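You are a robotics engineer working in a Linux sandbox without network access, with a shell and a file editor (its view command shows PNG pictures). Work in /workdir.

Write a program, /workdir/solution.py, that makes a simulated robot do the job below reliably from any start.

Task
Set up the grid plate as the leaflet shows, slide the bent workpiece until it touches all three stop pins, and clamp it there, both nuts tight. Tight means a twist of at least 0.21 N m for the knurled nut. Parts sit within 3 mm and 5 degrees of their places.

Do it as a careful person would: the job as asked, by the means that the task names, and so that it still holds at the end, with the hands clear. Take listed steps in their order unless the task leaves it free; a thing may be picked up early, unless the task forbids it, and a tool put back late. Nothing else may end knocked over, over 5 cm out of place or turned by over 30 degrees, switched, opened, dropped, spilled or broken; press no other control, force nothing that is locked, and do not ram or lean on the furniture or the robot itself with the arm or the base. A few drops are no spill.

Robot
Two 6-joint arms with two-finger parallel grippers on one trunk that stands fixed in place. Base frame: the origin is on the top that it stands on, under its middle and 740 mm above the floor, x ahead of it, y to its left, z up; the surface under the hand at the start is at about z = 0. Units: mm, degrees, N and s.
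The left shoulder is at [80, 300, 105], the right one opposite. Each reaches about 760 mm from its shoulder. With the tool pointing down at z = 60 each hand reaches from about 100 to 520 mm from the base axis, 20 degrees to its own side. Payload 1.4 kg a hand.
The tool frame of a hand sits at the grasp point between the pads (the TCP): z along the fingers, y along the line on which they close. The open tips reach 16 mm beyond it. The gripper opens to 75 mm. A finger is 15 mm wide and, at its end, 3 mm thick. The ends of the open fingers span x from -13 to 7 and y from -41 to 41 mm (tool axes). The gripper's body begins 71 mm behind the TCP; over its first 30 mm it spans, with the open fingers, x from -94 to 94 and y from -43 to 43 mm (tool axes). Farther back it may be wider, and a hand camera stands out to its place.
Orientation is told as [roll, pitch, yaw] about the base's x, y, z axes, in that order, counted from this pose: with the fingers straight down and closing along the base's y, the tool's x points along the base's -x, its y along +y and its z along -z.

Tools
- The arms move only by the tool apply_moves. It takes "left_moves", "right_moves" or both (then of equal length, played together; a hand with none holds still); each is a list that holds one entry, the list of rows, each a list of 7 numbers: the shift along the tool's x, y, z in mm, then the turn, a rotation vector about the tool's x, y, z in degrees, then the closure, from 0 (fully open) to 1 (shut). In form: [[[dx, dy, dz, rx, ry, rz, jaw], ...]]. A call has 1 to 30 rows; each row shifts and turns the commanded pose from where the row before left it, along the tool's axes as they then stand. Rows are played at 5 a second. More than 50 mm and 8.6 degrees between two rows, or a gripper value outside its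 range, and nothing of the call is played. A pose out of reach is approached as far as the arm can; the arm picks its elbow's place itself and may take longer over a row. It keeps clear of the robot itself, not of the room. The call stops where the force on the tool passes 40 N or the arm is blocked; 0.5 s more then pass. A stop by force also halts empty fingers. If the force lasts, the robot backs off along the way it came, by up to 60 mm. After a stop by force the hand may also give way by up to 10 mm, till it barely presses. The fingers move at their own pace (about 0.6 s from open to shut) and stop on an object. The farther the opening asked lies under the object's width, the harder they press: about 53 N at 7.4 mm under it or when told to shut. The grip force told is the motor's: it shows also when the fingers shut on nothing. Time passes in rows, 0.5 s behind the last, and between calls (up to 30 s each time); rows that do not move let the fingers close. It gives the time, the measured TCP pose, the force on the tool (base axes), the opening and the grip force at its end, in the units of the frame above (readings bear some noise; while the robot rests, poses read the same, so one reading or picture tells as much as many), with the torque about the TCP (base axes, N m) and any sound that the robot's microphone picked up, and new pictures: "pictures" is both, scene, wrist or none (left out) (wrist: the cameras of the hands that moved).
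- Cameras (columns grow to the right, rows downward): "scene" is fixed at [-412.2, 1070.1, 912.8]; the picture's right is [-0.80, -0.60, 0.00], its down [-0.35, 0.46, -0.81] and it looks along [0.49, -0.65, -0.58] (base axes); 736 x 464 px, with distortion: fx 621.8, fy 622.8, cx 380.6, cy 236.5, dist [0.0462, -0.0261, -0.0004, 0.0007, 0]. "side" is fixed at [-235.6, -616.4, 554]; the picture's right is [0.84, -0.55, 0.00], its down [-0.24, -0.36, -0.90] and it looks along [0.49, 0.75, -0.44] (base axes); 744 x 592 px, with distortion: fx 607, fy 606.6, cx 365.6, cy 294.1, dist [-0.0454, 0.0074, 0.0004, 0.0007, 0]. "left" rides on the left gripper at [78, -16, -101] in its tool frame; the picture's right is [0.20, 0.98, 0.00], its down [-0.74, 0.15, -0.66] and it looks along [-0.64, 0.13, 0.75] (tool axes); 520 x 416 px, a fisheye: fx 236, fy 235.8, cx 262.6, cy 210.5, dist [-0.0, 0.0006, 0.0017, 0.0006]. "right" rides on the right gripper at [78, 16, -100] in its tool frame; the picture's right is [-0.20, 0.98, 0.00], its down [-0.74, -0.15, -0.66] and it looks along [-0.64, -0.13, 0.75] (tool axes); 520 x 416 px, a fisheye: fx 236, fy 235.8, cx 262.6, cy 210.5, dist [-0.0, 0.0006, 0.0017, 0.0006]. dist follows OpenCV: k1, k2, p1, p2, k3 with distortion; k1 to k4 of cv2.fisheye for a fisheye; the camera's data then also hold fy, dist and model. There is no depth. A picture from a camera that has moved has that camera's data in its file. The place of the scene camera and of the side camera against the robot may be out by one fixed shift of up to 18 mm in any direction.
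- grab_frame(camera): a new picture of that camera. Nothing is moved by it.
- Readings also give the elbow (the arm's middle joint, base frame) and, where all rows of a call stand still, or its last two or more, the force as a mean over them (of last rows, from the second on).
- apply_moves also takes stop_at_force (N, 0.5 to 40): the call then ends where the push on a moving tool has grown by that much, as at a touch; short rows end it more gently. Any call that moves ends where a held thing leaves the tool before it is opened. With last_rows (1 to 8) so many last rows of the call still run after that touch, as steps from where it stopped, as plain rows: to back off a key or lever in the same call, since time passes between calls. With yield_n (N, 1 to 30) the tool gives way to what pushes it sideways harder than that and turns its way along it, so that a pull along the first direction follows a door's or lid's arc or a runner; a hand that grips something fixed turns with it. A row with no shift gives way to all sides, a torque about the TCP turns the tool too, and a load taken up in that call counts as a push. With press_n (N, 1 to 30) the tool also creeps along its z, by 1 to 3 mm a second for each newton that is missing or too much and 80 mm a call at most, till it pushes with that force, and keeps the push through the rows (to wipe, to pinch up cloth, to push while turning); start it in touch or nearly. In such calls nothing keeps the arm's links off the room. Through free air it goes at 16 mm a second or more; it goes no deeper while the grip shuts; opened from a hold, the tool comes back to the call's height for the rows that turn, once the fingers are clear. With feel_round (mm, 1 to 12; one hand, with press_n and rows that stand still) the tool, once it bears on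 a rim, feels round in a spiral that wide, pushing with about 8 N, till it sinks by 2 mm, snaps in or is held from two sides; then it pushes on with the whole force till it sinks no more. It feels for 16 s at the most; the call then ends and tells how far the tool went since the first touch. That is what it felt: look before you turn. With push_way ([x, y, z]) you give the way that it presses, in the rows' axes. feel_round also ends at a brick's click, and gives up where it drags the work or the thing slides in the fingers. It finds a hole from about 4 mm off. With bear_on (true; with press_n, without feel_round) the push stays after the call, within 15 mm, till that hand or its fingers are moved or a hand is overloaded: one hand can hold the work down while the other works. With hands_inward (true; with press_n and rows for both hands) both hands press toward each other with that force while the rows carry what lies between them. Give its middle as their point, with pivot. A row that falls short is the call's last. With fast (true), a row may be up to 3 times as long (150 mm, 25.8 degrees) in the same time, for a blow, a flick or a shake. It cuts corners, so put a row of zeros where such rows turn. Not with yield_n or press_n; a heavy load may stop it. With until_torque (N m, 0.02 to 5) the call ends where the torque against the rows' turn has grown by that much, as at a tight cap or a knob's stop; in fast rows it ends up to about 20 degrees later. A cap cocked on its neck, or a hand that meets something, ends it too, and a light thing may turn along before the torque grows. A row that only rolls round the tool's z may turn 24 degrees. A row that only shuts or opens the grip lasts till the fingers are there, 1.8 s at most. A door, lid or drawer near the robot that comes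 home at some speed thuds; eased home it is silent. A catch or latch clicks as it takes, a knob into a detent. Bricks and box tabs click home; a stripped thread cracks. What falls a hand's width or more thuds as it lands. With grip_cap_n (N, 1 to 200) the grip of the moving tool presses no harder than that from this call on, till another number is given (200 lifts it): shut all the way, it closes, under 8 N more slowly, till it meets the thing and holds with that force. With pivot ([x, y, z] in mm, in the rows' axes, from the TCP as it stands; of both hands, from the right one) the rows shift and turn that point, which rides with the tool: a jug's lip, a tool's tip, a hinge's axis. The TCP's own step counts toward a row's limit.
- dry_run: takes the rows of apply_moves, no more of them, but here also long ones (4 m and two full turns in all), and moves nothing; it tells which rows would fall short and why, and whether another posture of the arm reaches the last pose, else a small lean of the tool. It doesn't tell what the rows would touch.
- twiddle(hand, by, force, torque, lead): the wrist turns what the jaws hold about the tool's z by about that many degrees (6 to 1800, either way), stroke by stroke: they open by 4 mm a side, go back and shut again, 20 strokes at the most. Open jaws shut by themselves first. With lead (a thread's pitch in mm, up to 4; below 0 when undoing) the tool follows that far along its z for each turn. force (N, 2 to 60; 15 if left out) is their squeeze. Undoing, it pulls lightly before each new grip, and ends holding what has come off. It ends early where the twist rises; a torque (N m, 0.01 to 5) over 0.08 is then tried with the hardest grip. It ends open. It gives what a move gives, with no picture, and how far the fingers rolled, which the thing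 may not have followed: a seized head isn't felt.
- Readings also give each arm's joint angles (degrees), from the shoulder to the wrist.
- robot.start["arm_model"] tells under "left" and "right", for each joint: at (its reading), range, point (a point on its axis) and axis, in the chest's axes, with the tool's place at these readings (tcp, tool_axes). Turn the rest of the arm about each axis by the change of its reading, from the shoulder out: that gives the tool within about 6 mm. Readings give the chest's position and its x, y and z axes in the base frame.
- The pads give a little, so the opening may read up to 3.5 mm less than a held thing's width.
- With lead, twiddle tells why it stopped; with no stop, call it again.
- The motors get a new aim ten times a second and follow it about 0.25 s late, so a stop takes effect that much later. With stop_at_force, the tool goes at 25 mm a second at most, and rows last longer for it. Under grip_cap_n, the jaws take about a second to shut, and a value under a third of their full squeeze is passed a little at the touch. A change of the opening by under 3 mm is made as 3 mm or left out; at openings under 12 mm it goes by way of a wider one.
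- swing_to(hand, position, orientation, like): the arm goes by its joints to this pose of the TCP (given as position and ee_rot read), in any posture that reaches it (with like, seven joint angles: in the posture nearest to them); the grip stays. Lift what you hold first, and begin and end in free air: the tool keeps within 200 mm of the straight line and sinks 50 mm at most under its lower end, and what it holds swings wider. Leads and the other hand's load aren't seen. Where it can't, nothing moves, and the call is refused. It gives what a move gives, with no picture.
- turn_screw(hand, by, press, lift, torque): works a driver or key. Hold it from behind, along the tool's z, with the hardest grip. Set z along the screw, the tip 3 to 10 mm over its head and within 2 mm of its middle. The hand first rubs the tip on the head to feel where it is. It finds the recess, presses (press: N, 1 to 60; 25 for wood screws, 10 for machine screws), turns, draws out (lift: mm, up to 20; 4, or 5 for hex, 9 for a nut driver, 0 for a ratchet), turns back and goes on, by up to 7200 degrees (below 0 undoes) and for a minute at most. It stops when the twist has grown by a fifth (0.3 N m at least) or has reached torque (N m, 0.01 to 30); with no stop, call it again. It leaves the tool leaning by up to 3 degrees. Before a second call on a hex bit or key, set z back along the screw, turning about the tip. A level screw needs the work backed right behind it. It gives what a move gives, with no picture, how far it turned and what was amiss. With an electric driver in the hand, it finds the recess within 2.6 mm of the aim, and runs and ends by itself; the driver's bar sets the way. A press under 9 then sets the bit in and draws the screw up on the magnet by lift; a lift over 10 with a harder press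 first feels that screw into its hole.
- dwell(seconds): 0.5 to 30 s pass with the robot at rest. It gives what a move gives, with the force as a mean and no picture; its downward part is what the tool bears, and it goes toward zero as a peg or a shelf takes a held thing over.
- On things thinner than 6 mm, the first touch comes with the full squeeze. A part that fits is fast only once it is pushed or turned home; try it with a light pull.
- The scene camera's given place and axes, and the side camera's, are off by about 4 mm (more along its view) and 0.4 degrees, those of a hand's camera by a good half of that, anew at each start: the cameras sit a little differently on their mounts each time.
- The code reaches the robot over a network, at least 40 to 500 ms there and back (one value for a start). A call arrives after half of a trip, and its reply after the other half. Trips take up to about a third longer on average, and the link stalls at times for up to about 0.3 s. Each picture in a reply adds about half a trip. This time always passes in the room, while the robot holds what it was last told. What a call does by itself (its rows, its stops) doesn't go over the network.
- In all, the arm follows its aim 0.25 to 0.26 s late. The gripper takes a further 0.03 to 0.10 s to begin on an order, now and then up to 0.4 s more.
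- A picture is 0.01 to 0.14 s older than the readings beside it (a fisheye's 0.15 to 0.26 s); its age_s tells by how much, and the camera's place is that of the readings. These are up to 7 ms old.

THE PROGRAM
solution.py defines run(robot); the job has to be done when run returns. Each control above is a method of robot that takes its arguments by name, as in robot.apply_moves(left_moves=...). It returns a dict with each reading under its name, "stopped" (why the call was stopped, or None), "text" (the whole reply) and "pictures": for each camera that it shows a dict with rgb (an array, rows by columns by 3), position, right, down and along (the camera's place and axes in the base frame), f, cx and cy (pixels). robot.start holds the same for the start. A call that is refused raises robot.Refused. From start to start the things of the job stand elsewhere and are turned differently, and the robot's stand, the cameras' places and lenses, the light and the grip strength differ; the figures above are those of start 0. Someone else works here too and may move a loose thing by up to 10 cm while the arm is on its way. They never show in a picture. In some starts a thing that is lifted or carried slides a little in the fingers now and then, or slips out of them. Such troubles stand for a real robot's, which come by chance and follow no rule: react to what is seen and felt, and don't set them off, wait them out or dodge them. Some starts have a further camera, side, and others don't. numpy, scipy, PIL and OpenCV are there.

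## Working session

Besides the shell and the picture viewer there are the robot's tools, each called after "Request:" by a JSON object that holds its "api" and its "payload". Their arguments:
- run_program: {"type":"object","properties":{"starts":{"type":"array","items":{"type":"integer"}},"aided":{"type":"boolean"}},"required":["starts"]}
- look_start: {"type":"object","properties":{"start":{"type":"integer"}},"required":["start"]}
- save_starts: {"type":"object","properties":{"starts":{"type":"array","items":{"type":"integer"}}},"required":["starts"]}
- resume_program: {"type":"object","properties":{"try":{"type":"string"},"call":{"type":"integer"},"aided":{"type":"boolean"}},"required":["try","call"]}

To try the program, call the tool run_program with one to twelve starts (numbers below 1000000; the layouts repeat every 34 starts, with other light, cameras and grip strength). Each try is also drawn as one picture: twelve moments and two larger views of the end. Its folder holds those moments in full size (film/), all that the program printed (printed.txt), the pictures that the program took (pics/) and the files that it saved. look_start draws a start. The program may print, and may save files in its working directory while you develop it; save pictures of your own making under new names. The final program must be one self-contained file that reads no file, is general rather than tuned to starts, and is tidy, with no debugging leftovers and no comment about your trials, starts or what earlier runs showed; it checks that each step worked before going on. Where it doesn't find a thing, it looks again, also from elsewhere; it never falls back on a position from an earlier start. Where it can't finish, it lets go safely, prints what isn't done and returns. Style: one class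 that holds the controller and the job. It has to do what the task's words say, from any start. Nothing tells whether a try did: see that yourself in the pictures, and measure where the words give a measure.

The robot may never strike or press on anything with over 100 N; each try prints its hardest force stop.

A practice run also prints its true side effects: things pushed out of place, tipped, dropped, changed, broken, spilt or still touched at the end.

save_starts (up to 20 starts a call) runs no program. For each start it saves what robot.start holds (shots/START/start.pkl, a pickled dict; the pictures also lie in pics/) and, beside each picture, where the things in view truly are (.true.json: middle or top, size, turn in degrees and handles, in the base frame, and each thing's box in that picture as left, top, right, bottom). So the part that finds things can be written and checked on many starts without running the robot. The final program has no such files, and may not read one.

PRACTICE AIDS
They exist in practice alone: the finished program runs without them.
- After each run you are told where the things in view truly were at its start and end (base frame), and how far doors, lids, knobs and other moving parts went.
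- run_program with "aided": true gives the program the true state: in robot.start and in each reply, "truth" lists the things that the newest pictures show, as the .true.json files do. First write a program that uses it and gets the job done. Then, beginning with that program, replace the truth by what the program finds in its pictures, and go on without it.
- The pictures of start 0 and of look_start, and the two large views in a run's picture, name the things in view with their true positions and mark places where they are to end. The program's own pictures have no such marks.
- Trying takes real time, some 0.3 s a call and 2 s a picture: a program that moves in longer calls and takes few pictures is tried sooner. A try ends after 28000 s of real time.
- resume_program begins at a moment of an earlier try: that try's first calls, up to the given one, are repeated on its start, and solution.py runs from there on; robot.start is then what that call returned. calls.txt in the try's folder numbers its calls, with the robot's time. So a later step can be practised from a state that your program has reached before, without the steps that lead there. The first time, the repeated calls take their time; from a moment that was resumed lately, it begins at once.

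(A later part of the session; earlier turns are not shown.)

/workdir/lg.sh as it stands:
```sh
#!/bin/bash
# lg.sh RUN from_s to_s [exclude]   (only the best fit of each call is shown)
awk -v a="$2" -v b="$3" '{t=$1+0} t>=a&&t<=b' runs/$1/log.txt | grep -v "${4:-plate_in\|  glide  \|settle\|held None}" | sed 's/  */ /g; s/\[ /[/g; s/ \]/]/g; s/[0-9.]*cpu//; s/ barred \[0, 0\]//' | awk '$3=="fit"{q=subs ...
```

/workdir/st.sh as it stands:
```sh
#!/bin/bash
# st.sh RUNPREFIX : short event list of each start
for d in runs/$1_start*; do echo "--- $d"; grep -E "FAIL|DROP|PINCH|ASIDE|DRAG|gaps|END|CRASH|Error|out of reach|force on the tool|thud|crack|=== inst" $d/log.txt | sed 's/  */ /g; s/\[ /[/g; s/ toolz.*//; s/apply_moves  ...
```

Request:
{"api": "run_program", "payload": {"starts": [36,41,24,26,23,30]}}

```text
start 36: the program ran to its end; ended at 1355 s after 621 calls; force stops 0; side effects: none; picture: runs/030_start36/film.png
truly, at the start (base frame, mm): rest pad middle [91.0, 30.0, 15.0], turned 2.0 degrees; rest pad middle [279.0, 14.0, 15.0], turned -154.0 degrees; rest pad middle [267.0, 255.0, 15.0], turned -79.0 degrees; stop pin middle [205.0, -184.0, 28.0], turned -173.0 degrees; stop pin middle [474.0, -18.0, 28.0], turned 93.0 degrees; stop pin middle [157.0, -109.0, 28.0], turned 118.0 degrees; bent steel workpiece middle [736.0, -181.0, 17.0], turned 62.0 degrees; spacer sleeve middle [259.0, -308.0, 9.0], turned -112.0 degrees; clamp strap middle [670.0, -333.0, 5.0], turned -66.0 degrees; spacer sleeve middle [422.0, -559.0, 9.0], turned -65.0 degrees; clamp strap middle [553.0, -431.0, 5.0], turned -30.0 degrees; knurled nut middle [302.0, -343.0, 9.0], turned -72.0 degrees; knurled nut middle [672.0, -470.0, 9.0], turned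 40.0 degrees; rubber mallet middle [325.0, 424.0, 29.0], turned -37.0 degrees; leaflet middle [597.0, 107.0, 133.0], turned -39.0 degrees
truly, at the end (base frame, mm): rest pad middle [347.0, -177.0, 23.0], turned -27.0 degrees; rest pad middle [346.0, -120.0, 23.0], turned -79.0 degrees; rest pad middle [403.0, -176.0, 23.0], turned -124.0 degrees; stop pin middle [431.0, -148.0, 36.0], turned -110.0 degrees; stop pin middle [318.0, -92.0, 36.0], turned 56.0 degrees; stop pin middle [375.0, -92.0, 36.0], turned 87.0 degrees; bent steel workpiece middle [364.0, -156.0, 54.0], turned -45.0 degrees; spacer sleeve middle [289.0, -177.0, 31.0], turned -63.0 degrees; clamp strap middle [359.0, -222.0, 44.0], turned -45.0 degrees; spacer sleeve middle [347.0, -233.0, 31.0], turned -20.0 degrees; clamp strap middle [301.0, -165.0, 44.0], turned -45.0 degrees; knurled nut middle [346.0, -233.0, 58.0], turned -35.0 degrees; knurled nut middle [290.0, -177.0, 58.0], turned -113.0 degrees; rubber mallet middle [325.0, 424.0, 29.0], turned -37.0 degrees
The workpiece is clamped against its three pins and both nuts are tight.

start 41: the program ran to its end; ended at 749 s after 523 calls; force stops 0; side effects: none; picture: runs/030_start41/film.png
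truly, at the start (base frame, mm): rest pad middle [413.0, 243.0, 15.0], turned 163.0 degrees; rest pad middle [58.0, -68.0, 15.0], turned 149.0 degrees; rest pad middle [348.0, 420.0, 15.0], turned 0.0 degrees; stop pin middle [161.0, 112.0, 28.0], turned -40.0 degrees; stop pin middle [431.0, -71.0, 28.0], turned 74.0 degrees; stop pin middle [429.0, 86.0, 28.0], turned 124.0 degrees; bent steel workpiece middle [264.0, -356.0, 17.0], turned 135.0 degrees; spacer sleeve middle [134.0, 58.0, 9.0], turned 165.0 degrees; clamp strap middle [456.0, -389.0, 5.0], turned -12.0 degrees; spacer sleeve middle [145.0, -492.0, 9.0], turned 159.0 degrees; clamp strap middle [-20.0, -212.0, 5.0], turned 59.0 degrees; knurled nut middle [118.0, -149.0, 9.0], turned -124.0 degrees; knurled nut middle [57.0, -458.0, 9.0], turned 180.0 degrees; leaflet middle [590.0, -119.0, 133.0], turned -91.0 degrees; rubber mallet middle [630.0, 370.0, 29.0], turned -82.0 degrees; parts bin middle [590.0, -570.0, 63.0], turned -87.0 degrees
truly, at the end (base frame, mm): rest pad middle [220.0, -70.0, 23.0], turned -33.0 degrees; rest pad middle [260.0, -30.0, 23.0], turned -165.0 degrees; stop pin middle [300.0, -110.0, 36.0], turned -129.0 degrees; stop pin middle [260.0, 10.0, 36.0], turned 102.0 degrees; stop pin middle [301.0, -30.0, 36.0], turned 174.0 degrees; bent steel workpiece middle [247.0, -67.0, 54.0], turned -90.0 degrees; spacer sleeve middle [180.0, -30.0, 31.0], turned -45.0 degrees; clamp strap middle [196.0, -29.0, 44.0], turned -90.0 degrees; spacer sleeve middle [180.0, -111.0, 31.0], turned -142.0 degrees; clamp strap middle [-20.0, -212.0, 5.0], turned 59.0 degrees; knurled nut middle [118.0, -149.0, 9.0], turned -124.0 degrees; knurled nut middle [57.0, -458.0, 9.0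], turned 180.0 degrees; parts bin middle [590.0, -570.0, 63.0], turned -87.0 degrees
Not done: the strap could not be put at E1. Not in place: strap at E1, nut at C1, nut at E1. The workpiece is not clamped.

start 24: the program ran to its end; ended at 1194 s after 685 calls; force stops 0; side effects: none; picture: runs/030_start24/film.png
truly, at the start (base frame, mm): rest pad middle [273.0, 246.0, 15.0], turned 114.0 degrees; rest pad middle [453.0, -68.0, 15.0], turned -14.0 degrees; rest pad middle [417.0, 54.0, 15.0], turned -102.0 degrees; stop pin middle [217.0, 247.0, 28.0], turned 47.0 degrees; stop pin middle [167.0, 7.0, 28.0], turned -176.0 degrees; stop pin middle [503.0, 55.0, 28.0], turned 107.0 degrees; bent steel workpiece middle [455.0, -468.0, 17.0], turned -72.0 degrees; spacer sleeve middle [80.0, -492.0, 9.0], turned 108.0 degrees; clamp strap middle [295.0, -618.0, 5.0], turned 57.0 degrees; spacer sleeve middle [147.0, -98.0, 9.0], turned 128.0 degrees; clamp strap middle [111.0, -378.0, 5.0], turned -5.0 degrees; knurled nut middle [275.0, -540.0, 9.0], turned 135.0 degrees; knurled nut middle [147.0, -239.0, 9.0], turned -155.0 degrees; leaflet middle [646.0, -238.0, 133.0], turned -90.0 degrees; rubber mallet middle [680.0, 220.0, 29.0], turned -82.0 degrees
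truly, at the end (base frame, mm): rest pad middle [310.0, -180.0, 23.0], turned 145.0 degrees; rest pad middle [270.0, -220.0, 23.0], turned -29.0 degrees; rest pad middle [310.0, -260.0, 23.0], turned -132.0 degrees; stop pin middle [350.0, -260.0, 36.0], turned -29.0 degrees; stop pin middle [350.0, -180.0, 36.0], turned 124.0 degrees; stop pin middle [310.0, -140.0, 36.0], turned 78.0 degrees; bent steel workpiece middle [297.0, -218.0, 54.0], turned -90.0 degrees; spacer sleeve middle [230.0, -180.0, 31.0], turned -179.0 degrees; clamp strap middle [246.0, -180.0, 44.0], turned -90.0 degrees; spacer sleeve middle [230.0, -260.0, 31.0], turned 69.0 degrees; clamp strap middle [247.0, -261.0, 44.0], turned -90.0 degrees; knurled nut middle [230.0, -260.0, 58.0], turned 159.0 degrees; knurled nut middle [230.0, -180.0, 58.0], turned -177.0 degrees
The workpiece is clamped against its three pins and both nuts are tight.

start 26: the program ran to its end; ended at 1091 s after 460 calls; force stops 0; side effects: none; picture: runs/030_start26/film.png
truly, at the start (base frame, mm): rest pad middle [167.0, 149.0, 15.0], turned 28.0 degrees; rest pad middle [245.0, 353.0, 15.0], turned -173.0 degrees; rest pad middle [467.0, 332.0, 15.0], turned -85.0 degrees; stop pin middle [483.0, 287.0, 28.0], turned 114.0 degrees; stop pin middle [126.0, 48.0, 28.0], turned 47.0 degrees; stop pin middle [188.0, 483.0, 28.0], turned 17.0 degrees; bent steel workpiece middle [481.0, -268.0, 17.0], turned 11.0 degrees; spacer sleeve middle [435.0, -109.0, 9.0], turned -142.0 degrees; clamp strap middle [236.0, -103.0, 5.0], turned 55.0 degrees; spacer sleeve middle [147.0, -5.0, 9.0], turned -28.0 degrees; clamp strap middle [265.0, -321.0, 5.0], turned 154.0 degrees; knurled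 nut middle [157.0, -137.0, 9.0], turned -176.0 degrees; knurled nut middle [256.0, -227.0, 9.0], turned 162.0 degrees; parts bin middle [640.0, -420.0, 63.0], turned -87.0 degrees; rubber mallet middle [680.0, 520.0, 29.0], turned -82.0 degrees; leaflet middle [634.0, 36.0, 133.0], turned -95.0 degrees
truly, at the end (base frame, mm): rest pad middle [310.0, 120.0, 23.0], turned 43.0 degrees; rest pad middle [310.0, 40.0, 23.0], turned 142.0 degrees; stop pin middle [310.0, 161.0, 36.0], turned 56.0 degrees; stop pin middle [351.0, 120.0, 36.0], turned 92.0 degrees; stop pin middle [351.0, 40.0, 36.0], turned -58.0 degrees; bent steel workpiece middle [298.0, 83.0, 54.0], turned -90.0 degrees; spacer sleeve middle [230.0, 40.0, 31.0], turned -143.0 degrees; clamp strap middle [246.0, 39.0, 44.0], turned -90.0 degrees; spacer sleeve middle [230.0, 119.0, 31.0], turned 46.0 degrees; clamp strap middle [246.0, 120.0, 44.0], turned -90.0 degrees; knurled nut middle [230.0, 120.0, 58.0], turned 135.0 degrees; knurled nut middle [230.0, 40.0, 58.0], turned 127.0 degrees
Not done: no hand can turn the nut at C1. Not in place: nothing. The workpiece is not clamped.

start 23: the program ran to its end; ended at 1234 s after 605 calls; force stops 0; side effects: none; picture: runs/030_start23/film.png
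truly, at the start (base frame, mm): rest pad middle [108.0, 499.0, 15.0], turned -79.0 degrees; rest pad middle [154.0, 378.0, 15.0], turned 80.0 degrees; rest pad middle [491.0, 320.0, 15.0], turned 15.0 degrees; stop pin middle [467.0, 480.0, 28.0], turned -19.0 degrees; stop pin middle [172.0, 301.0, 8.0], turned 76.0 degrees; stop pin middle [183.0, 479.0, 28.0], turned -53.0 degrees; bent steel workpiece middle [325.0, -39.0, 17.0], turned 13.0 degrees; spacer sleeve middle [333.0, 51.0, 9.0], turned 94.0 degrees; clamp strap middle [127.0, 214.0, 5.0], turned 16.0 degrees; spacer sleeve middle [215.0, -202.0, 9.0], turned 7.0 degrees; clamp strap middle [400.0, 83.0, 5.0], turned -150.0 degrees; knurled nut middle [372.0, -207.0, 9.0], turned 82.0 degrees; knurled nut middle [98.0, 140.0, 9.0], turned -20.0 degrees; leaflet middle [636.0, 277.0, 133.0], turned -94.0 degrees; parts bin middle [640.0, -220.0, 63.0], turned -87.0 degrees
truly, at the end (base frame, mm): rest pad middle [310.0, 240.0, 23.0], turned -168.0 degrees; rest pad middle [270.0, 280.0, 23.0], turned -40.0 degrees; stop pin middle [350.0, 240.0, 36.0], turned -64.0 degrees; stop pin middle [310.0, 361.0, 36.0], turned -116.0 degrees; stop pin middle [351.0, 320.0, 36.0], turned -55.0 degrees; bent steel workpiece middle [297.0, 283.0, 54.0], turned -91.0 degrees; spacer sleeve middle [231.0, 240.0, 31.0], turned 143.0 degrees; clamp strap middle [247.0, 320.0, 44.0], turned -91.0 degrees; spacer sleeve middle [230.0, 320.0, 31.0], turned 35.0 degrees; clamp strap middle [247.0, 241.0, 44.0], turned -90.0 degrees; knurled nut middle [230.0, 240.0, 58.0], turned 165.0 degrees; knurled nut middle [230.0, 320.0, 58.0], turned -26.0 degrees
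The workpiece is clamped against its three pins and both nuts are tight.

start 30: the program ran to its end; ended at 2304 s after 977 calls; force stops 1, the hardest at 40 N; side effects: none; picture: runs/030_start30/film.png
truly, at the start (base frame, mm): rest pad middle [453.0, 470.0, 15.0], turned 179.0 degrees; rest pad middle [94.0, 424.0, 15.0], turned 107.0 degrees; rest pad middle [157.0, 293.0, 15.0], turned -114.0 degrees; stop pin middle [128.0, 530.0, 28.0], turned -47.0 degrees; stop pin middle [206.0, 474.0, 28.0], turned 147.0 degrees; stop pin middle [481.0, 221.0, 28.0], turned -151.0 degrees; bent steel workpiece middle [385.0, 29.0, 17.0], turned 154.0 degrees; spacer sleeve middle [118.0, 42.0, 9.0], turned -178.0 degrees; clamp strap middle [141.0, 182.0, 5.0], turned 173.0 degrees; spacer sleeve middle [387.0, -115.0, 9.0], turned -57.0 degrees; clamp strap middle [434.0, -220.0, 5.0], turned 105.0 degrees; knurled nut middle [243.0, -63.0, 9.0], turned -8.0 degrees; knurled nut middle [174.0, 18.0, 9.0], turned 172.0 degrees; leaflet middle [611.0, 310.0, 133.0], turned -90.0 degrees; parts bin middle [640.0, -220.0, 63.0], turned -87.0 degrees
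truly, at the end (base frame, mm): rest pad middle [310.0, 320.0, 23.0], turned 163.0 degrees; rest pad middle [310.0, 240.0, 23.0], turned -29.0 degrees; rest pad middle [270.0, 280.0, 23.0], turned 95.0 degrees; stop pin middle [350.0, 240.0, 36.0], turned -164.0 degrees; stop pin middle [310.0, 361.0, 36.0], turned 163.0 degrees; stop pin middle [350.0, 320.0, 36.0], turned -138.0 degrees; bent steel workpiece middle [297.0, 283.0, 54.0], turned -91.0 degrees; spacer sleeve middle [230.0, 320.0, 31.0], turned -105.0 degrees; clamp strap middle [141.0, 182.0, 5.0], turned 173.0 degrees; spacer sleeve middle [271.0, 242.0, 48.0], turned -12.0 degrees; clamp strap middle [434.0, -220.0, 5.0], turned 105.0 degrees; knurled nut middle [243.0, -63.0, 9.0], turned -8.0 degrees; knurled nut middle [174.0, 18.0, 9.0], turned 172.0 degrees; parts bin middle [656.0, -184.0, 63.0], turned -100.0 degrees; leaflet middle [611.0, 310.0, 133.0], turned -90.0 degrees
CRASH                   ~~~~~~~~~~~~~~~~~~~~~~^^^^^^^^^^^^^^^^^^^^^^^^^^^^^^^^^^^^^
  File "solution.py", line 2120, in call
    if getattr(F,'reply',{}).get('t',0)>CAP[0]: raise TimeoutError('time cap')
                                                ^^^^^^^^^^^^^^^^^^^^^^^^^^^^^^
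TimeoutError: time cap
```

```bash
cd /workdir; N=28 ./st.sh 030
```

```text
--- runs/030_start23
[187s pad C3] [221s pad E3] [264s pad D2] 
268s #158 PINCH pin left cost 12.2 w 34 
310s #171 ASIDE [81. 521. 69.4] [348s pin B3] 
366s #202 PUT FAILED C4 grip [-2.4 0.2 59.2] [379s pin C4] [407s pin E4] [450s workpiece D3] 
483s #269 gaps [-0.74, -0.61, -0.62] 
509s #281 INSPECT FAILED sleeve 0.52 [295.7 651. 9.4] t90 y0 [590s sleeve C1] [621s sleeve E1] [700s strap C1] [729s strap E1] [767s nut C1] [851s nut E1] 
857s #479 gaps [-0.48, -1.02, -0.25] 
1231s #604 gaps [-0.65, -0.48, 0.36] 
1234s #605 END cpu 112 rss 541 views 107 
--- runs/030_start24
[172s pad C3] [206s pad E3] [234s pad D2] [276s pin B3] [340s pin C4] [391s pin E4] [418s workpiece D3] 
452s #244 gaps [-0.81, -1.13, -0.61] [483s sleeve C1] [513s sleeve E1] [581s strap C1] 
581s #321 right hand out of reach, approached as far as the arm can: row 21 (row 21: the arm would meet the ro 
586s #321 GO FAILED right [-67.3 10. 35.5 -13.9 -10.3 -52.7] [-59.7 9.3 34.6 -14.2 -8.3 -50.5] 
586s #322 right hand out of reach, approached as far as the arm can: row 2 (row 2: the arm would meet the robo 
587s #322 GO FAILED right [-58.1 10.9 34.6 -14.5 -13.2 -47.5] [-59.5 9.4 34.6 -14.1 -9.3 -49.8] 
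593s #323 GO FAILED right [-45.9 5.1 37.4 -14.8 13.2 63.8] [-46.5 3.6 36.5 -15.5 17. 61.1] 
599s #392 PINCH strap right cost 7.3 w 59 
620s #400 right hand out of reach, approached as far as the arm can: row 3 (row 3: the arm would meet the robo 
621s #400 glide out of reach [1. 0. -13.4] F [-1.5 -0.1 -3.3] w 21.0 
637s #409 ASIDE [166.1 -463.7 64.9] [692s strap E1] 
718s #500 PINCH nut right cost 5.8 w 29 
744s #516 ASIDE [113.4 -95.3 67.4] [774s nut C1] [808s nut E1] 
813s #563 gaps [0.37, -0.6, -0.12] 
1185s #683 gaps [0.39, -0.44, -0.09] 
1194s #685 END cpu 94 rss 491 views 99 
--- runs/030_start26
[175s pad C3] [209s pad E3] [246s pad D2] [278s pin B3] [313s pin C4] [347s pin E4] [434s workpiece D3] 
476s #231 gaps [-1.04, -0.7, -0.87] [509s sleeve C1] [549s sleeve E1] [584s strap C1] [618s strap E1] [659s nut C1] [697s nut E1] 
711s #351 gaps [-0.98, -0.59, -0.76] 
1091s #460 END cpu 84 rss 490 views 87 
--- runs/030_start30
[191s pad C3] [253s pad E3] 
343s #210 PINCH pad left cost 5.6 w 24 
394s #231 ASIDE [213.2 411.3 85.1] [423s pad D2] [449s pin B3] [476s pin C4] [518s pin E4] [547s workpiece D3] 
576s #345 gaps [-0.4, -0.52, -0.36] [609s sleeve C1] 
724s #406 INSPECT FAILED nut 0.27 [273.7 205.8 28. ] t180 y180 
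778s #427 INSPECT FAILED nut 0.60 [109.3 -338.9 14.7] t90 y-165 
802s #435 INSPECT FAILED sleeve 0.51 [225.9 -251. 8.5] t0 y0 
846s #449 INSPECT FAILED nut 0.47 [-19.7 -316.9 14.7] t90 y30 
901s #465 INSPECT FAILED nut 0.49 [-32.8 -362.8 14.7] t90 y90 
911s #468 right hand out of reach, approached as far as the arm can: row 20 (row 20: the arm would meet the ro 
916s #468 GO FAILED right [76.7 0.1 40.8 -22.1 -0.2 -44.9] [76.4 -4.4 37.6 -21.4 0.2 -44.8] 
918s #469 GO FAILED right [70.6 12.1 36.4 -20.6 4.9 -35.8] [70.3 7.6 32.8 -19.3 5.5 -35.4] 
924s #471 INSPECT FAILED sleeve 0.39 [14.5 -203.9 9.4] t90 y90 
945s #481 INSPECT FAILED sleeve 0.22 [269.1 -262.5 9.4] t90 y135 
970s #488 INSPECT FAILED nut 0.51 [11. 224. 11.] t0 y0 
975s #490 INSPECT FAILED nut 0.45 [182.3 152. 11. ] t0 y0 
990s #493 right hand out of reach, approached as far as the arm can: row 18 (row 18: the arm would meet the ro 
994s #493 GO FAILED right [88.6 27.9 12.7 -79. 30.8 105.1] [88.8 23.2 14. -80.1 31.2 105.5] 
1006s #495 GO FAILED right [84.8 20.9 21.9 -88.2 4.8 -87.4] [84.4 16.7 22.8 -88.9 4.8 -87.8] 
1006s #496 right hand out of reach, approached as far as the arm can: row 3 (row 3: the arm would meet the rob 
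1007s #496 GO FAILED right [79.6 24. 22.1 -90.7 17. -92.2] [82. 19.7 22.9 -89.4 10.6 -89.6] 
1010s #497 GO FAILED right [88.8 28.8 -3.1 -63.8 -1.2 -52.4] [92.2 26.1 -3.3 -62.8 -9. -51. ] 
1027s #503 INSPECT FAILED sleeve 0.40 [152.1 137.9 9.4] t90 y75 
1065s #517 INSPECT FAILED sleeve 0.54 [665.1 -379.1 9.4] t90 y0 
1084s #527 INSPECT FAILED nut 0.45 [291.1 -387.4 11. ] t0 y0 
1101s #533 INSPECT FAILED nut 0.39 [118.1 -387. 11. ] t0 y0 
1123s #540 INSPECT FAILED sleeve 0.50 [225.5 230.3 30.5] t0 y0 
1158s #552 INSPECT FAILED sleeve 0.45 [350.9 300. 30.5] t0 y0 

--- runs/030_start36
[187s pad C3] [232s pad E3] [278s pad D2] 
298s #125 PUT FAILED B3 grip [11.5 0.1 48.4] [314s pin B3] [340s pin C4] 
361s #166 PUT FAILED E4 grip [1.3 -0.2 60.3] [384s pin E4] 
388s #187 PINCH workpiece None 0.0cpu 
409s #191 DRAG [[0.9 -0.1 -0.5] 
414s #193 PINCH workpiece None 0.0cpu 
434s #197 DRAG [[0.8 0.2 -0.6] [464s workpiece D3] 
504s #236 gaps [-0.59, -0.45, -0.35] [535s sleeve C1] 
561s #266 INSPECT FAILED nut 0.35 [127.1 -283. 14.7] t90 y60 
567s #268 INSPECT FAILED nut 0.34 [733.2 -112.1 11. ] t0 y0 
570s #270 INSPECT FAILED nut 0.26 [776.7 -145.4 6. ] t180 y180 
645s #301 INSPECT FAILED sleeve 0.23 [397.1 -117.7 31.4] t90 y15 [698s sleeve E1] [733s strap C1] 
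738s #365 PINCH strap right cost 5.1 w 24 
762s #379 ASIDE [525. -317.8 66.4] [791s strap E1] [938s nut C1] [970s nut E1] 
976s #502 gaps [0.05, -0.17, -0.1] 
1350s #620 gaps [0.04, -0.37, -0.37] 
1355s #621 END cpu 120 rss 492 views 124 
--- runs/030_start41
[197s pad C3] [231s pad E3] [326s pad D2] [370s pin B3] 
395s #197 PUT FAILED C4 grip [10.2 -0.1 46.2] [408s pin C4] 
433s #219 PUT FAILED E4 grip [-1. -0.5 33.9] [445s pin E4] [475s workpiece D3] 
501s #265 gaps [-0.46, -0.99, -0.9] [554s sleeve C1] [591s sleeve E1] 
615s #454 PINCH strap None 2.3cpu [658s strap C1] 
684s #494 PINCH strap None 1.1cpu 
698s #497 PINCH strap None 0.2cpu 
701s #499 PINCH strap None 0.2cpu 
704s #501 PINCH strap None 0.2cpu 
707s #503 PINCH strap None 0.2cpu 
710s #505 PINCH strap None 0.2cpu 
714s #507 PINCH strap None 0.2cpu 
717s #509 PINCH strap None 0.2cpu 
720s #511 PINCH strap None 0.2cpu 
723s #513 PINCH strap None 0.1cpu 
726s #515 PINCH strap None 0.2cpu 
729s #517 PINCH strap None 0.1cpu 
732s #519 PINCH strap None 0.2cpu 
735s #521 PINCH strap None 0.2cpu 
749s #523 END cpu 115 rss 496 views 85 
```

```bash
cd /workdir && W=200 ./lg.sh 030_start41 591 616; W=200 ./lg.sh 030_start41 659 690;  echo; W=200 ./lg.sh 030_start26 1060 1100 zzz; echo; W=200 ./lg.sh 030_start30 609 725 "plate_in\|settle\|held None"
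```

```text
591s #312 fit v65 sleeve q=0.77 [-0.5 -0.7 0.8 0.1 -0.1 0. 0.] at [177.6 -111.8 32.6]
591s #312 offset 65 [0.7 -0.5 0.8 0.1 0.1 0.]
591s #312 sits sleeve
591s #312 === installed sleeve E1
602s #315 identify [66] strap 0.89 [-17.9 -212.9 5.] t0 y59 | strap 0.72 [-17.3 -212.8 5.] t179 y-122 
615s #334 plan strap None barred [2, 12] 
615s #454 PINCH strap None 
670s #478 identify [71] strap 0.91 [-18.5 -213. 5.] t0 y59 | strap 0.76 [-17.8 -213.1 5.1] t179 y-122 
670s #478 plan strap None barred [44, 90] 
684s #494 PINCH strap None 

1075s #449 apply_moves | left joints allow a turn about the tool's z of: [230.0, -10.0] stopped in row 3 (left hand): the torque grew by the amount asked; the commanded pose is now the measured one
1081s #454 twist_tight True h 0.0 T [-0.05, -0.06, -0.08]
1085s #456 tighten
1085s #457 plate_in [1.8 0. 0.6 -0. 0. -0.1]
1085s #457 fit v86 nut q=0.76 [-0.3 -0.4 1.2 -0.6 -0.1 0. 0.] at [226.6 37.5 61.8]
1085s #457 offset 86 [0.5 -0.3 1.2 0.1 -0.6 0.]
1085s #457 sits nut
1085s #457 free_turn left [105.] 4
1085s #457 free_turn right [-90.] 1
1085s #459 free_turn left [105.] 4
1085s #459 free_turn right [-90.] 1
1091s #460 END  84 rss 490 views 87

609s #365 fit v70 sleeve q=0.72 [-0.3 0.1 0.6 0.3 -0.6 0. -0.1] at [230.3 322.8 32.1]
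609s #365 offset 70 [-0.1 -0.2 0.6 0.6 0.3 0.]
609s #365 sits sleeve
609s #365 === installed sleeve C1
613s #367 identify [71] nut 0.76 [169.5 23.6 11.] t0 y0 | nut 0.76 [173.5 21.9 6.] t180 y-180 
619s #369 identify [71, 72] nut 0.75 [169.5 23.6 11.] t0 y0 | nut 0.64 [173.5 21.9 6.] t180 y-180 
633s #373 identify [73] nut 0.69 [234.9 -57.5 6.1] t180 y-180 | nut 0.67 [235.2 -55.8 12.5] t140 y-101 
638s #375 identify [73, 74] nut 0.67 [235.9 -54.5 11.] t0 y0 | nut 0.56 [234.9 -57.5 6.1] t180 y-180 
702s #403 recognise [75, 76, 77, 78, 79, 80, 81, 82, 83, 84, 85, 86] nut 0.58 [168.1 18.9 6.] t180 y180 | nut 0.55 [235.8 -64.5 6.] t180 y180 | strap 0.54 [139.5 182. 4.9] t0 y165 | nut 0.27 [273.7 20
724s #406 identify [87] 
724s #406 recognise [87] 
724s #406 INSPECT FAILED nut 0.27 [273.7 205.8 28.] t180 y180
```

```bash
cd /workdir && grep -m2 "recognise" runs/030_start30/log.txt | sed 's/  */ /g' | cut -c1-1200; W=200 ./lg.sh 030_start30 518 609; ls runs/030_start30/film; grep free_turn runs/030_start26/log.txt; grep -n "LEVELS =" src/*.py
```

```text
140s #50 recognise [0, 1, 2, 3, 4, 5, 6, 7, 8, 9, 10, 11, 12, 13, 14, 15, 16, 17, 18, 19] pad 0.74 [457. 469.1 21.5] t0 y0 | workpiece 0.67 [381. 30. 1.] t0 y150 | pin 0.55 [209.7 478.3 35. ] t0 y0 | nut 0.49 [235.8 -64.2 6. ] t180 y180 | pin 0.47 [480.8 219.2 35. ] t0 y0 | pad 0.36 [ 96.4 428.9 21.5] t0 y0 | sleeve 0.24 [111.8 44.1 8.5] t0 y0 16.0cpu
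315s #152 recognise [28, 29, 30, 31, 32, 33, 34, 35, 36, 37, 38, 39] workpiece 0.66 [380.3 30. 1. ] t0 y150 | nut 0.58 [166.8 18.9 6. ] t180 y180 | pin 0.56 [208.2 478.4 35. ] t0 y0 | strap 0.50 [137.7 182. 4.9] t0 y165 | nut 0.49 [235.8 -64.5 6. ] t180 y180 | pin 0.46 [481.3 221.1 35. ] t0 y0 | pin 0.44 [108.7 540.7 7.9] t90 y165 | sleeve 0.36 [109.8 45.1 8.5] t0 y0 | pad 0.18 [151.2 306. 7.5] t180 y180 8.0cpu
518s #310 fit v59 pin q=0.74 [1.1 0.2 -0.5 0. -0.6 -0. 0.2] at [349.8 242.1 43.1]
518s #310 offset 59 [-0.3 1.5 -0.5 0.6 0.1 -0.]
518s #310 sits pin
518s #310 === installed pin E4
521s #312 identify [60] workpiece 0.98 [380.6 29.6 1.3] t0 y153 | workpiece 0.74 [368.7 24.3 2.1] t1 y-27 
521s #312 plan workpiece left cost 5.7 stop None [380.6 29.6 0.3] axis [-0. 0. 1.] toolz [0.1 -0.1 -1.] q [-46. 42. -19. -29. 2. 19.] skew 0 barred [64, 0] 
525s #314 fit v61 workpiece q=0.80 [2.6 2.7 -1.8 -1.4 -0. -0.1 -0.6] at [383.3 32.3 -0.5]
531s #317 grasp True w 1.6 [0.7 44. 26.6]
533s #318 plan workpiece held left cost 0.6 stop D3 [287.9 276. 37.] axis [0. 0. 1.] toolz [0. 0.1 -1.] q [-3. 2. 27. -28. 7. 91.] skew 0 barred [64, 0] 
538s #320 fit v62 workpiece q=0.95 [-0.6 0.5 0.6 -0.6 0.6 0.1 -0.1] at [284. 276.2 96.]
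544s #324 put D3 grip [0.2 44.8 26.7]
547s #327 fit v63 workpiece q=0.93 [-1.7 -0.5 -1.9 -0.5 -0.2 0.2 -0.1] at [286.8 275.4 38.6]
547s #327 offset 63 [0.6 -1.7 -1.9 0.3 -0.5 0.2]
547s #327 sits workpiece
547s #327 === installed workpiece D3
547s #327 plan workpiece left cost 5.7 stop None [286.2 275.4 35.1] axis [-0. 0. 1.] toolz [0. -0. -1.] q [3. 1. 28. -28. -0. 87.] skew 0 barred [64, 0] 
549s #329 fit v64 workpiece q=0.82 [-2.7 -0.4 -3.2 0.3 -0.5 -0.1 -0.3] at [283.4 275.1 32.9]
555s #332 grasp True w 1.6 [-0.7 44. 32.8]
555s #333 fit v65 workpiece q=0.99 [-0.1 0.1 -2.5 -1.4 -0.1 -0. 0.1] at [283.6 276.1 36.5]
576s #345 fit v66 workpiece q=1.00 [-0.9 -0.7 -0.2 -0. -2.4 0.1 -0.] at [298. 284.2 37.8]
576s #345 offset 66 [0.7 -0.8 -0.3 2.4 0. 0.1]
576s #345 gaps [-0.4, -0.52, -0.36]
581s #347 identify [67] sleeve 0.68 [114.9 47.5 8.5] t0 y-0 | sleeve 0.54 [120.8 44.5 7.7] t33 y142 
581s #349 plan sleeve left cost 9.3 stop None [114.9 47.5 0.] axis [-0. 0. 1.] toolz [-0. 0.1 -1.] q [-78. 20. 18. -30. -1. 3.] skew 0 barred [64, 0] 
587s #351 fit v68 sleeve q=0.93 [-0.4 -0.5 0.5 -0.2 -0. 0. 0.2] at [114.4 47. 9.]
591s #354 grasp True w 17.2 [-1.6 0. 19.9]
593s #356 plan sleeve held left cost 3.7 stop C1 [230.7 323.1 22.] axis [0. 0. 1.] toolz [-0.1 0. -1.] q [3. -2. 39. -28. 1. -4.] skew 0 barred [64, 0] 
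597s #358 fit v69 sleeve q=0.77 [0.3 -0.2 -0.9 -0.2 1.1 -0.1 -0.] at [228.1 323.9 87.8]
605s #362 SEAT sleeve 1 lean 7 (0.3,0.3>-13.3)
605s #362 put C1 grip [-0.9 -0.1 19.1]
609s #365 fit v70 sleeve q=0.72 [-0.3 0.1 0.6 0.3 -0.6 0. -0.1] at [230.3 322.8 32.1]
609s #365 offset 70 [-0.1 -0.2 0.6 0.6 0.3 0.]
609s #365 sits sleeve
609s #365 === installed sleeve C1
00_0s.png
01_57s.png
02_132s.png
03_206s.png
04_332s.png
05_514s.png
06_802s.png
07_1045s.png
08_1294s.png
09_1522s.png
10_1890s.png
11_2304s.png
711s #351 free_turn left [165.] 30
711s #351 free_turn right [] 0
914s #404 free_turn left [150.] 30
914s #404 free_turn right [-90.] 30
1085s #457 free_turn left [105.] 4
1085s #457 free_turn right [-90.] 1
1085s #459 free_turn left [105.] 4
1085s #459 free_turn right [-90.] 1
```

View /workdir/runs/030_start30/film.png

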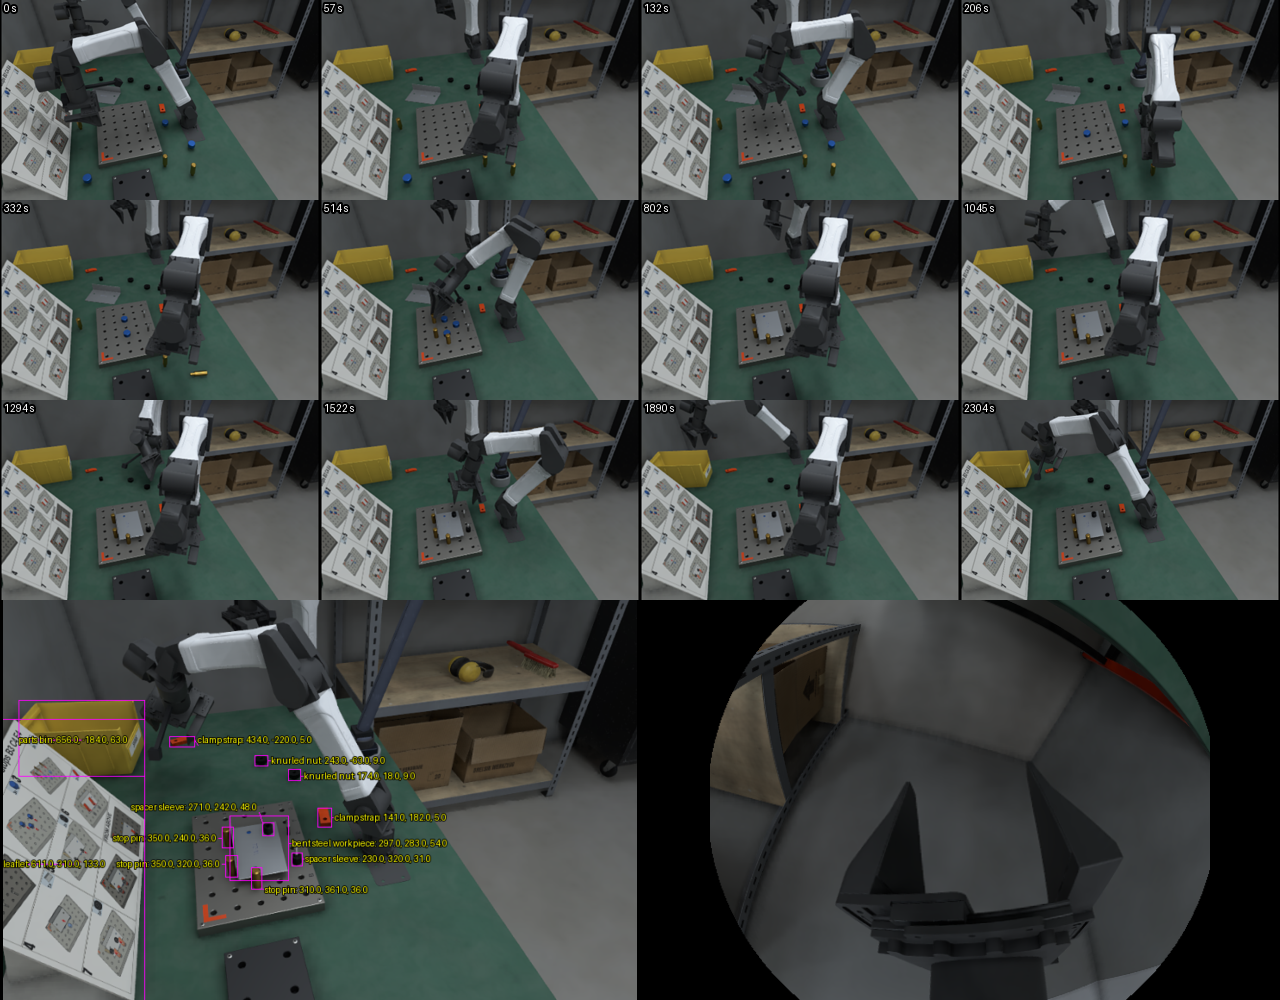

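```bash
cd /workdir && python show.py 030_start30 60f 61f 62f 66f 71f 87f 2>&1 | tail -3
```

```text
(no output)
```

View /workdir/tmp/a.png

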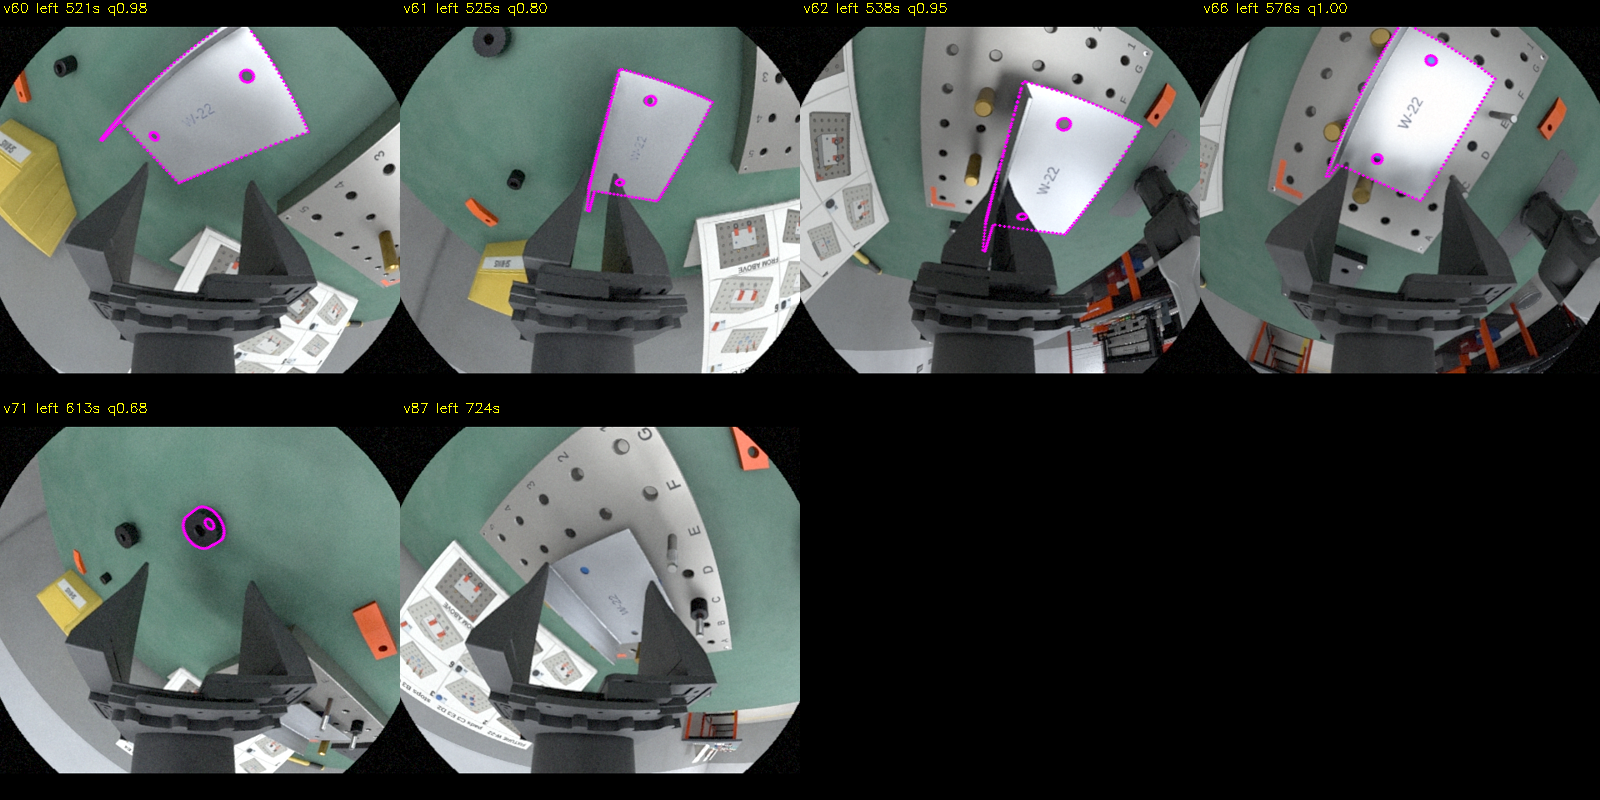

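```bash
cd /workdir && grep " plate " runs/030_start*/log.txt | sed 's/  */ /g'; W=190 ./lg.sh 030_start30 1160 1560 "plate_in\|settle\|held None\|identify\|recognise\|  fit" | tail -32; grep "force on the tool\|stopped in" runs/030_start30/log.txt | cut -c1-250; sed -n '/^def overhead/,/^def dots/p' src/b_umap.py; sed -n 1,30p src/b_umap.py
```

```text
runs/030_start23/log.txt:145s #56 plate [309.5 280.8 22. ] -90.12759695823696 [9, 7] 1 1 35cpu
runs/030_start24/log.txt:123s #48 plate [ 308.4 -219.5 22. ] -89.91323078539436 [6, 9] 1 1 31cpu
runs/030_start26/log.txt:131s #48 plate [306.8 79.6 22. ] -89.98717924861887 [9, 8] 1 1 32cpu
runs/030_start30/log.txt:140s #50 plate [310. 281.6 22. ] -91.06864423005645 [8, 6] 1 1 41cpu
runs/030_start36/log.txt:134s #49 plate [ 372.3 -148.5 22. ] -44.79187116265729 [6, 9] 1 1 35cpu
runs/030_start41/log.txt:124s #47 plate [258.1 -70.3 22. ] -89.71141635498732 [8, 9] 1 1 34cpu
1162s #554 INSPECT FAILED sleeve 0.30 [230.1 488.6 9.4] t90 y45
1164s #556 INSPECT FAILED sleeve 0.18 [256.2 499.7 9.4] t90 y0
1207s #571 INSPECT FAILED nut 0.60 [602.4 -385.1 11.] t0 y0
1215s #575 plan sleeve left cost 10.4 stop None [363. -109.2 0.] axis [-0. -0. 1.] toolz [0.1 0. -1.] q [-62. 56. -42. -16. 6. -103.] skew 0 barred [64, 0] 
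1231s #579 grasp False w 35.1 False
1251s #585 INSPECT FAILED sleeve 0.81 [380. -115.8 7.5] t0 y-0
1299s #601 INSPECT FAILED sleeve 0.74 [139.4 27.9 8.5] t0 y0
1341s #617 plan sleeve left cost 10.7 stop None [363.9 -109.9 0.] axis [-0. 0. 1.] toolz [0.1 -0.2 -1.] q [-54. 56. -44. -27. -3. -5.] skew 0 barred [64, 0] 
1348s #619 grasp False w 35.1 False
1359s #622 plan sleeve left cost 11.3 stop None [374.3 -109.8 0.] axis [-0. -0. 1.] toolz [-0.1 -0.2 -1.] q [-44. 55. -37. -21. -15. 105.] skew 0 barred [64, 0] 
1372s #625 grasp False w 35.1 False
1427s #648 plan sleeve left cost 11.5 stop None [363.1 -109.3 0.] axis [-0. 0. 1.] toolz [0.3 -0.1 -1.] q [-55. 58. -47. -22. 9. 39.] skew 0 barred [64, 0] 
1434s #650 grasp False w 35.1 False
1471s #665 plan sleeve right cost 12.0 stop None [363.6 -110.4 0.] axis [-0. 0. 1.] toolz [0.5 0.3 -0.8] q [33. 9. 41. -87. -1. -3.] skew 0 barred [64, 0] 
1480s #670 grasp True w 17.6 [6. -0. 20.7]
1481s #671 glide [-0.7 -0.9 -2.7] F [-1.6 1. -3.5] w 17.6
1481s #671 plan sleeve held right cost 5.3 stop E1 [229.2 243.1 22.] axis [0. 0. 1.] toolz [0.4 0.4 -0.8] q [75. 53. -36. -50. -17. -27.] skew 0 barred [64, 0] 
1488s #673 PUT FAILED E1 grip [5.8 -0.5 20.4]
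1488s #673 plan sleeve held right cost 9.4 stop E1 [229.2 243.1 22.] axis [0. 0. 1.] toolz [0.1 0.5 -0.8] q [71. 54. -38. -49. 4. 2.] skew 0 barred [64, 0] 
1497s #676 glide [-0.9 -0.4 -1.2] F [-3.6 -8.5 -2.7] w 17.6
1501s #681 glide [1.2 -3. -6.4] F [4. 9.1 2.1] w 17.6
1504s #682 glide [1.2 7.2 18.3] F [2.1 3.4 4.7] w 17.6
1504s #682 SEAT sleeve 1 lean 32 (-1.5,0.0>-18.5)
1504s #682 put E1 grip [6. -0.5 20.]
1508s #685 offset 194 None
1522s #689 offset 195 None
1527s #691 offset 196 None
1527s #691 SITS FAILED sleeve
2018s #874 apply_moves | right joints allow a turn about the tool's z of: [220.0, -20.0] stops so far: 1, the hardest at 40 N stopped in row 12 (right hand): the force on the tool passed its limit at 40 N (the readings are from after the stop); the c
def overhead(views, cells, colours):
    """For each colour, how much the pictures show it at each cell. Near pictures count most."""
    total, weight = np.zeros((len(colours), *cells.shape[:2]), np.float32), 1e-3
    for view in views:
        pixels, sight = project(view, cells), cells - view.camera[:3, 3]
        distance = np.linalg.norm(sight, axis=-1)
        seen = (sample(view.free.view(np.uint8), pixels) > 0) * (sight[..., 2] < -0.33 * distance) * (300 / distance) ** 2
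        total += seen * np.array([sample(tint(view, colour), pixels) for colour in colours])
        weight = weight + seen
    return dict(zip(colours, total / weight))


def best_fit(terms, spots, headings):
    """The level pose, of those at spots with headings, at which patterns of points meet the highest values on maps."""
    poses = pose(turn(Z, headings), spots[:, None]).reshape(-1, 4, 4)
    scores = sum(on_map(layer.astype(np.float32), place(poses, points)).mean(1) for layer, points in terms) / len(terms)
    return poses[scores.argmax()], scores.max()


def dots(xs, ys):


CELL, MAP_LOW, MAP_HIGH = 4.0, np.array([-160.0, -900]), np.array([880.0, 900])
CELLS = np.stack(np.broadcast_arrays(np.arange(MAP_LOW[0], MAP_HIGH[0], CELL),
                                     np.arange(MAP_LOW[1], MAP_HIGH[1], CELL)[:, None], 0.0), -1)
LEVELS, SOME_MAT = (5, 24), 0.04
LEAFLET_HALF, LEAFLET_LEAN, RACK_HALF = 210.0, 32.0, np.array([84.0, 60, 23])
CLUTTER_HEIGHT, BIN_HEIGHT = 62.0, 130.0


def disc(radius):
    return cv2.getStructuringElement(cv2.MORPH_ELLIPSE, (2 * round(radius / CELL) + 1,) * 2)


def cells_near(point, reach):
    low, high = (np.maximum((point[:2] + way - MAP_LOW) / CELL, 0).astype(int) for way in (-reach, reach))
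    return CELLS[low[1]:high[1], low[0]:high[0]]


def grown(mask, radius):
    return cv2.dilate(mask.view(np.uint8), disc(radius)) > 0


def opened(mask, radius):
    return grown(~grown(~mask, radius), radius)


def islands(mask):
    """The connected patches of a map, each with its middle and its length."""
    count, labels = cv2.connectedComponents(mask.view(np.uint8))
```

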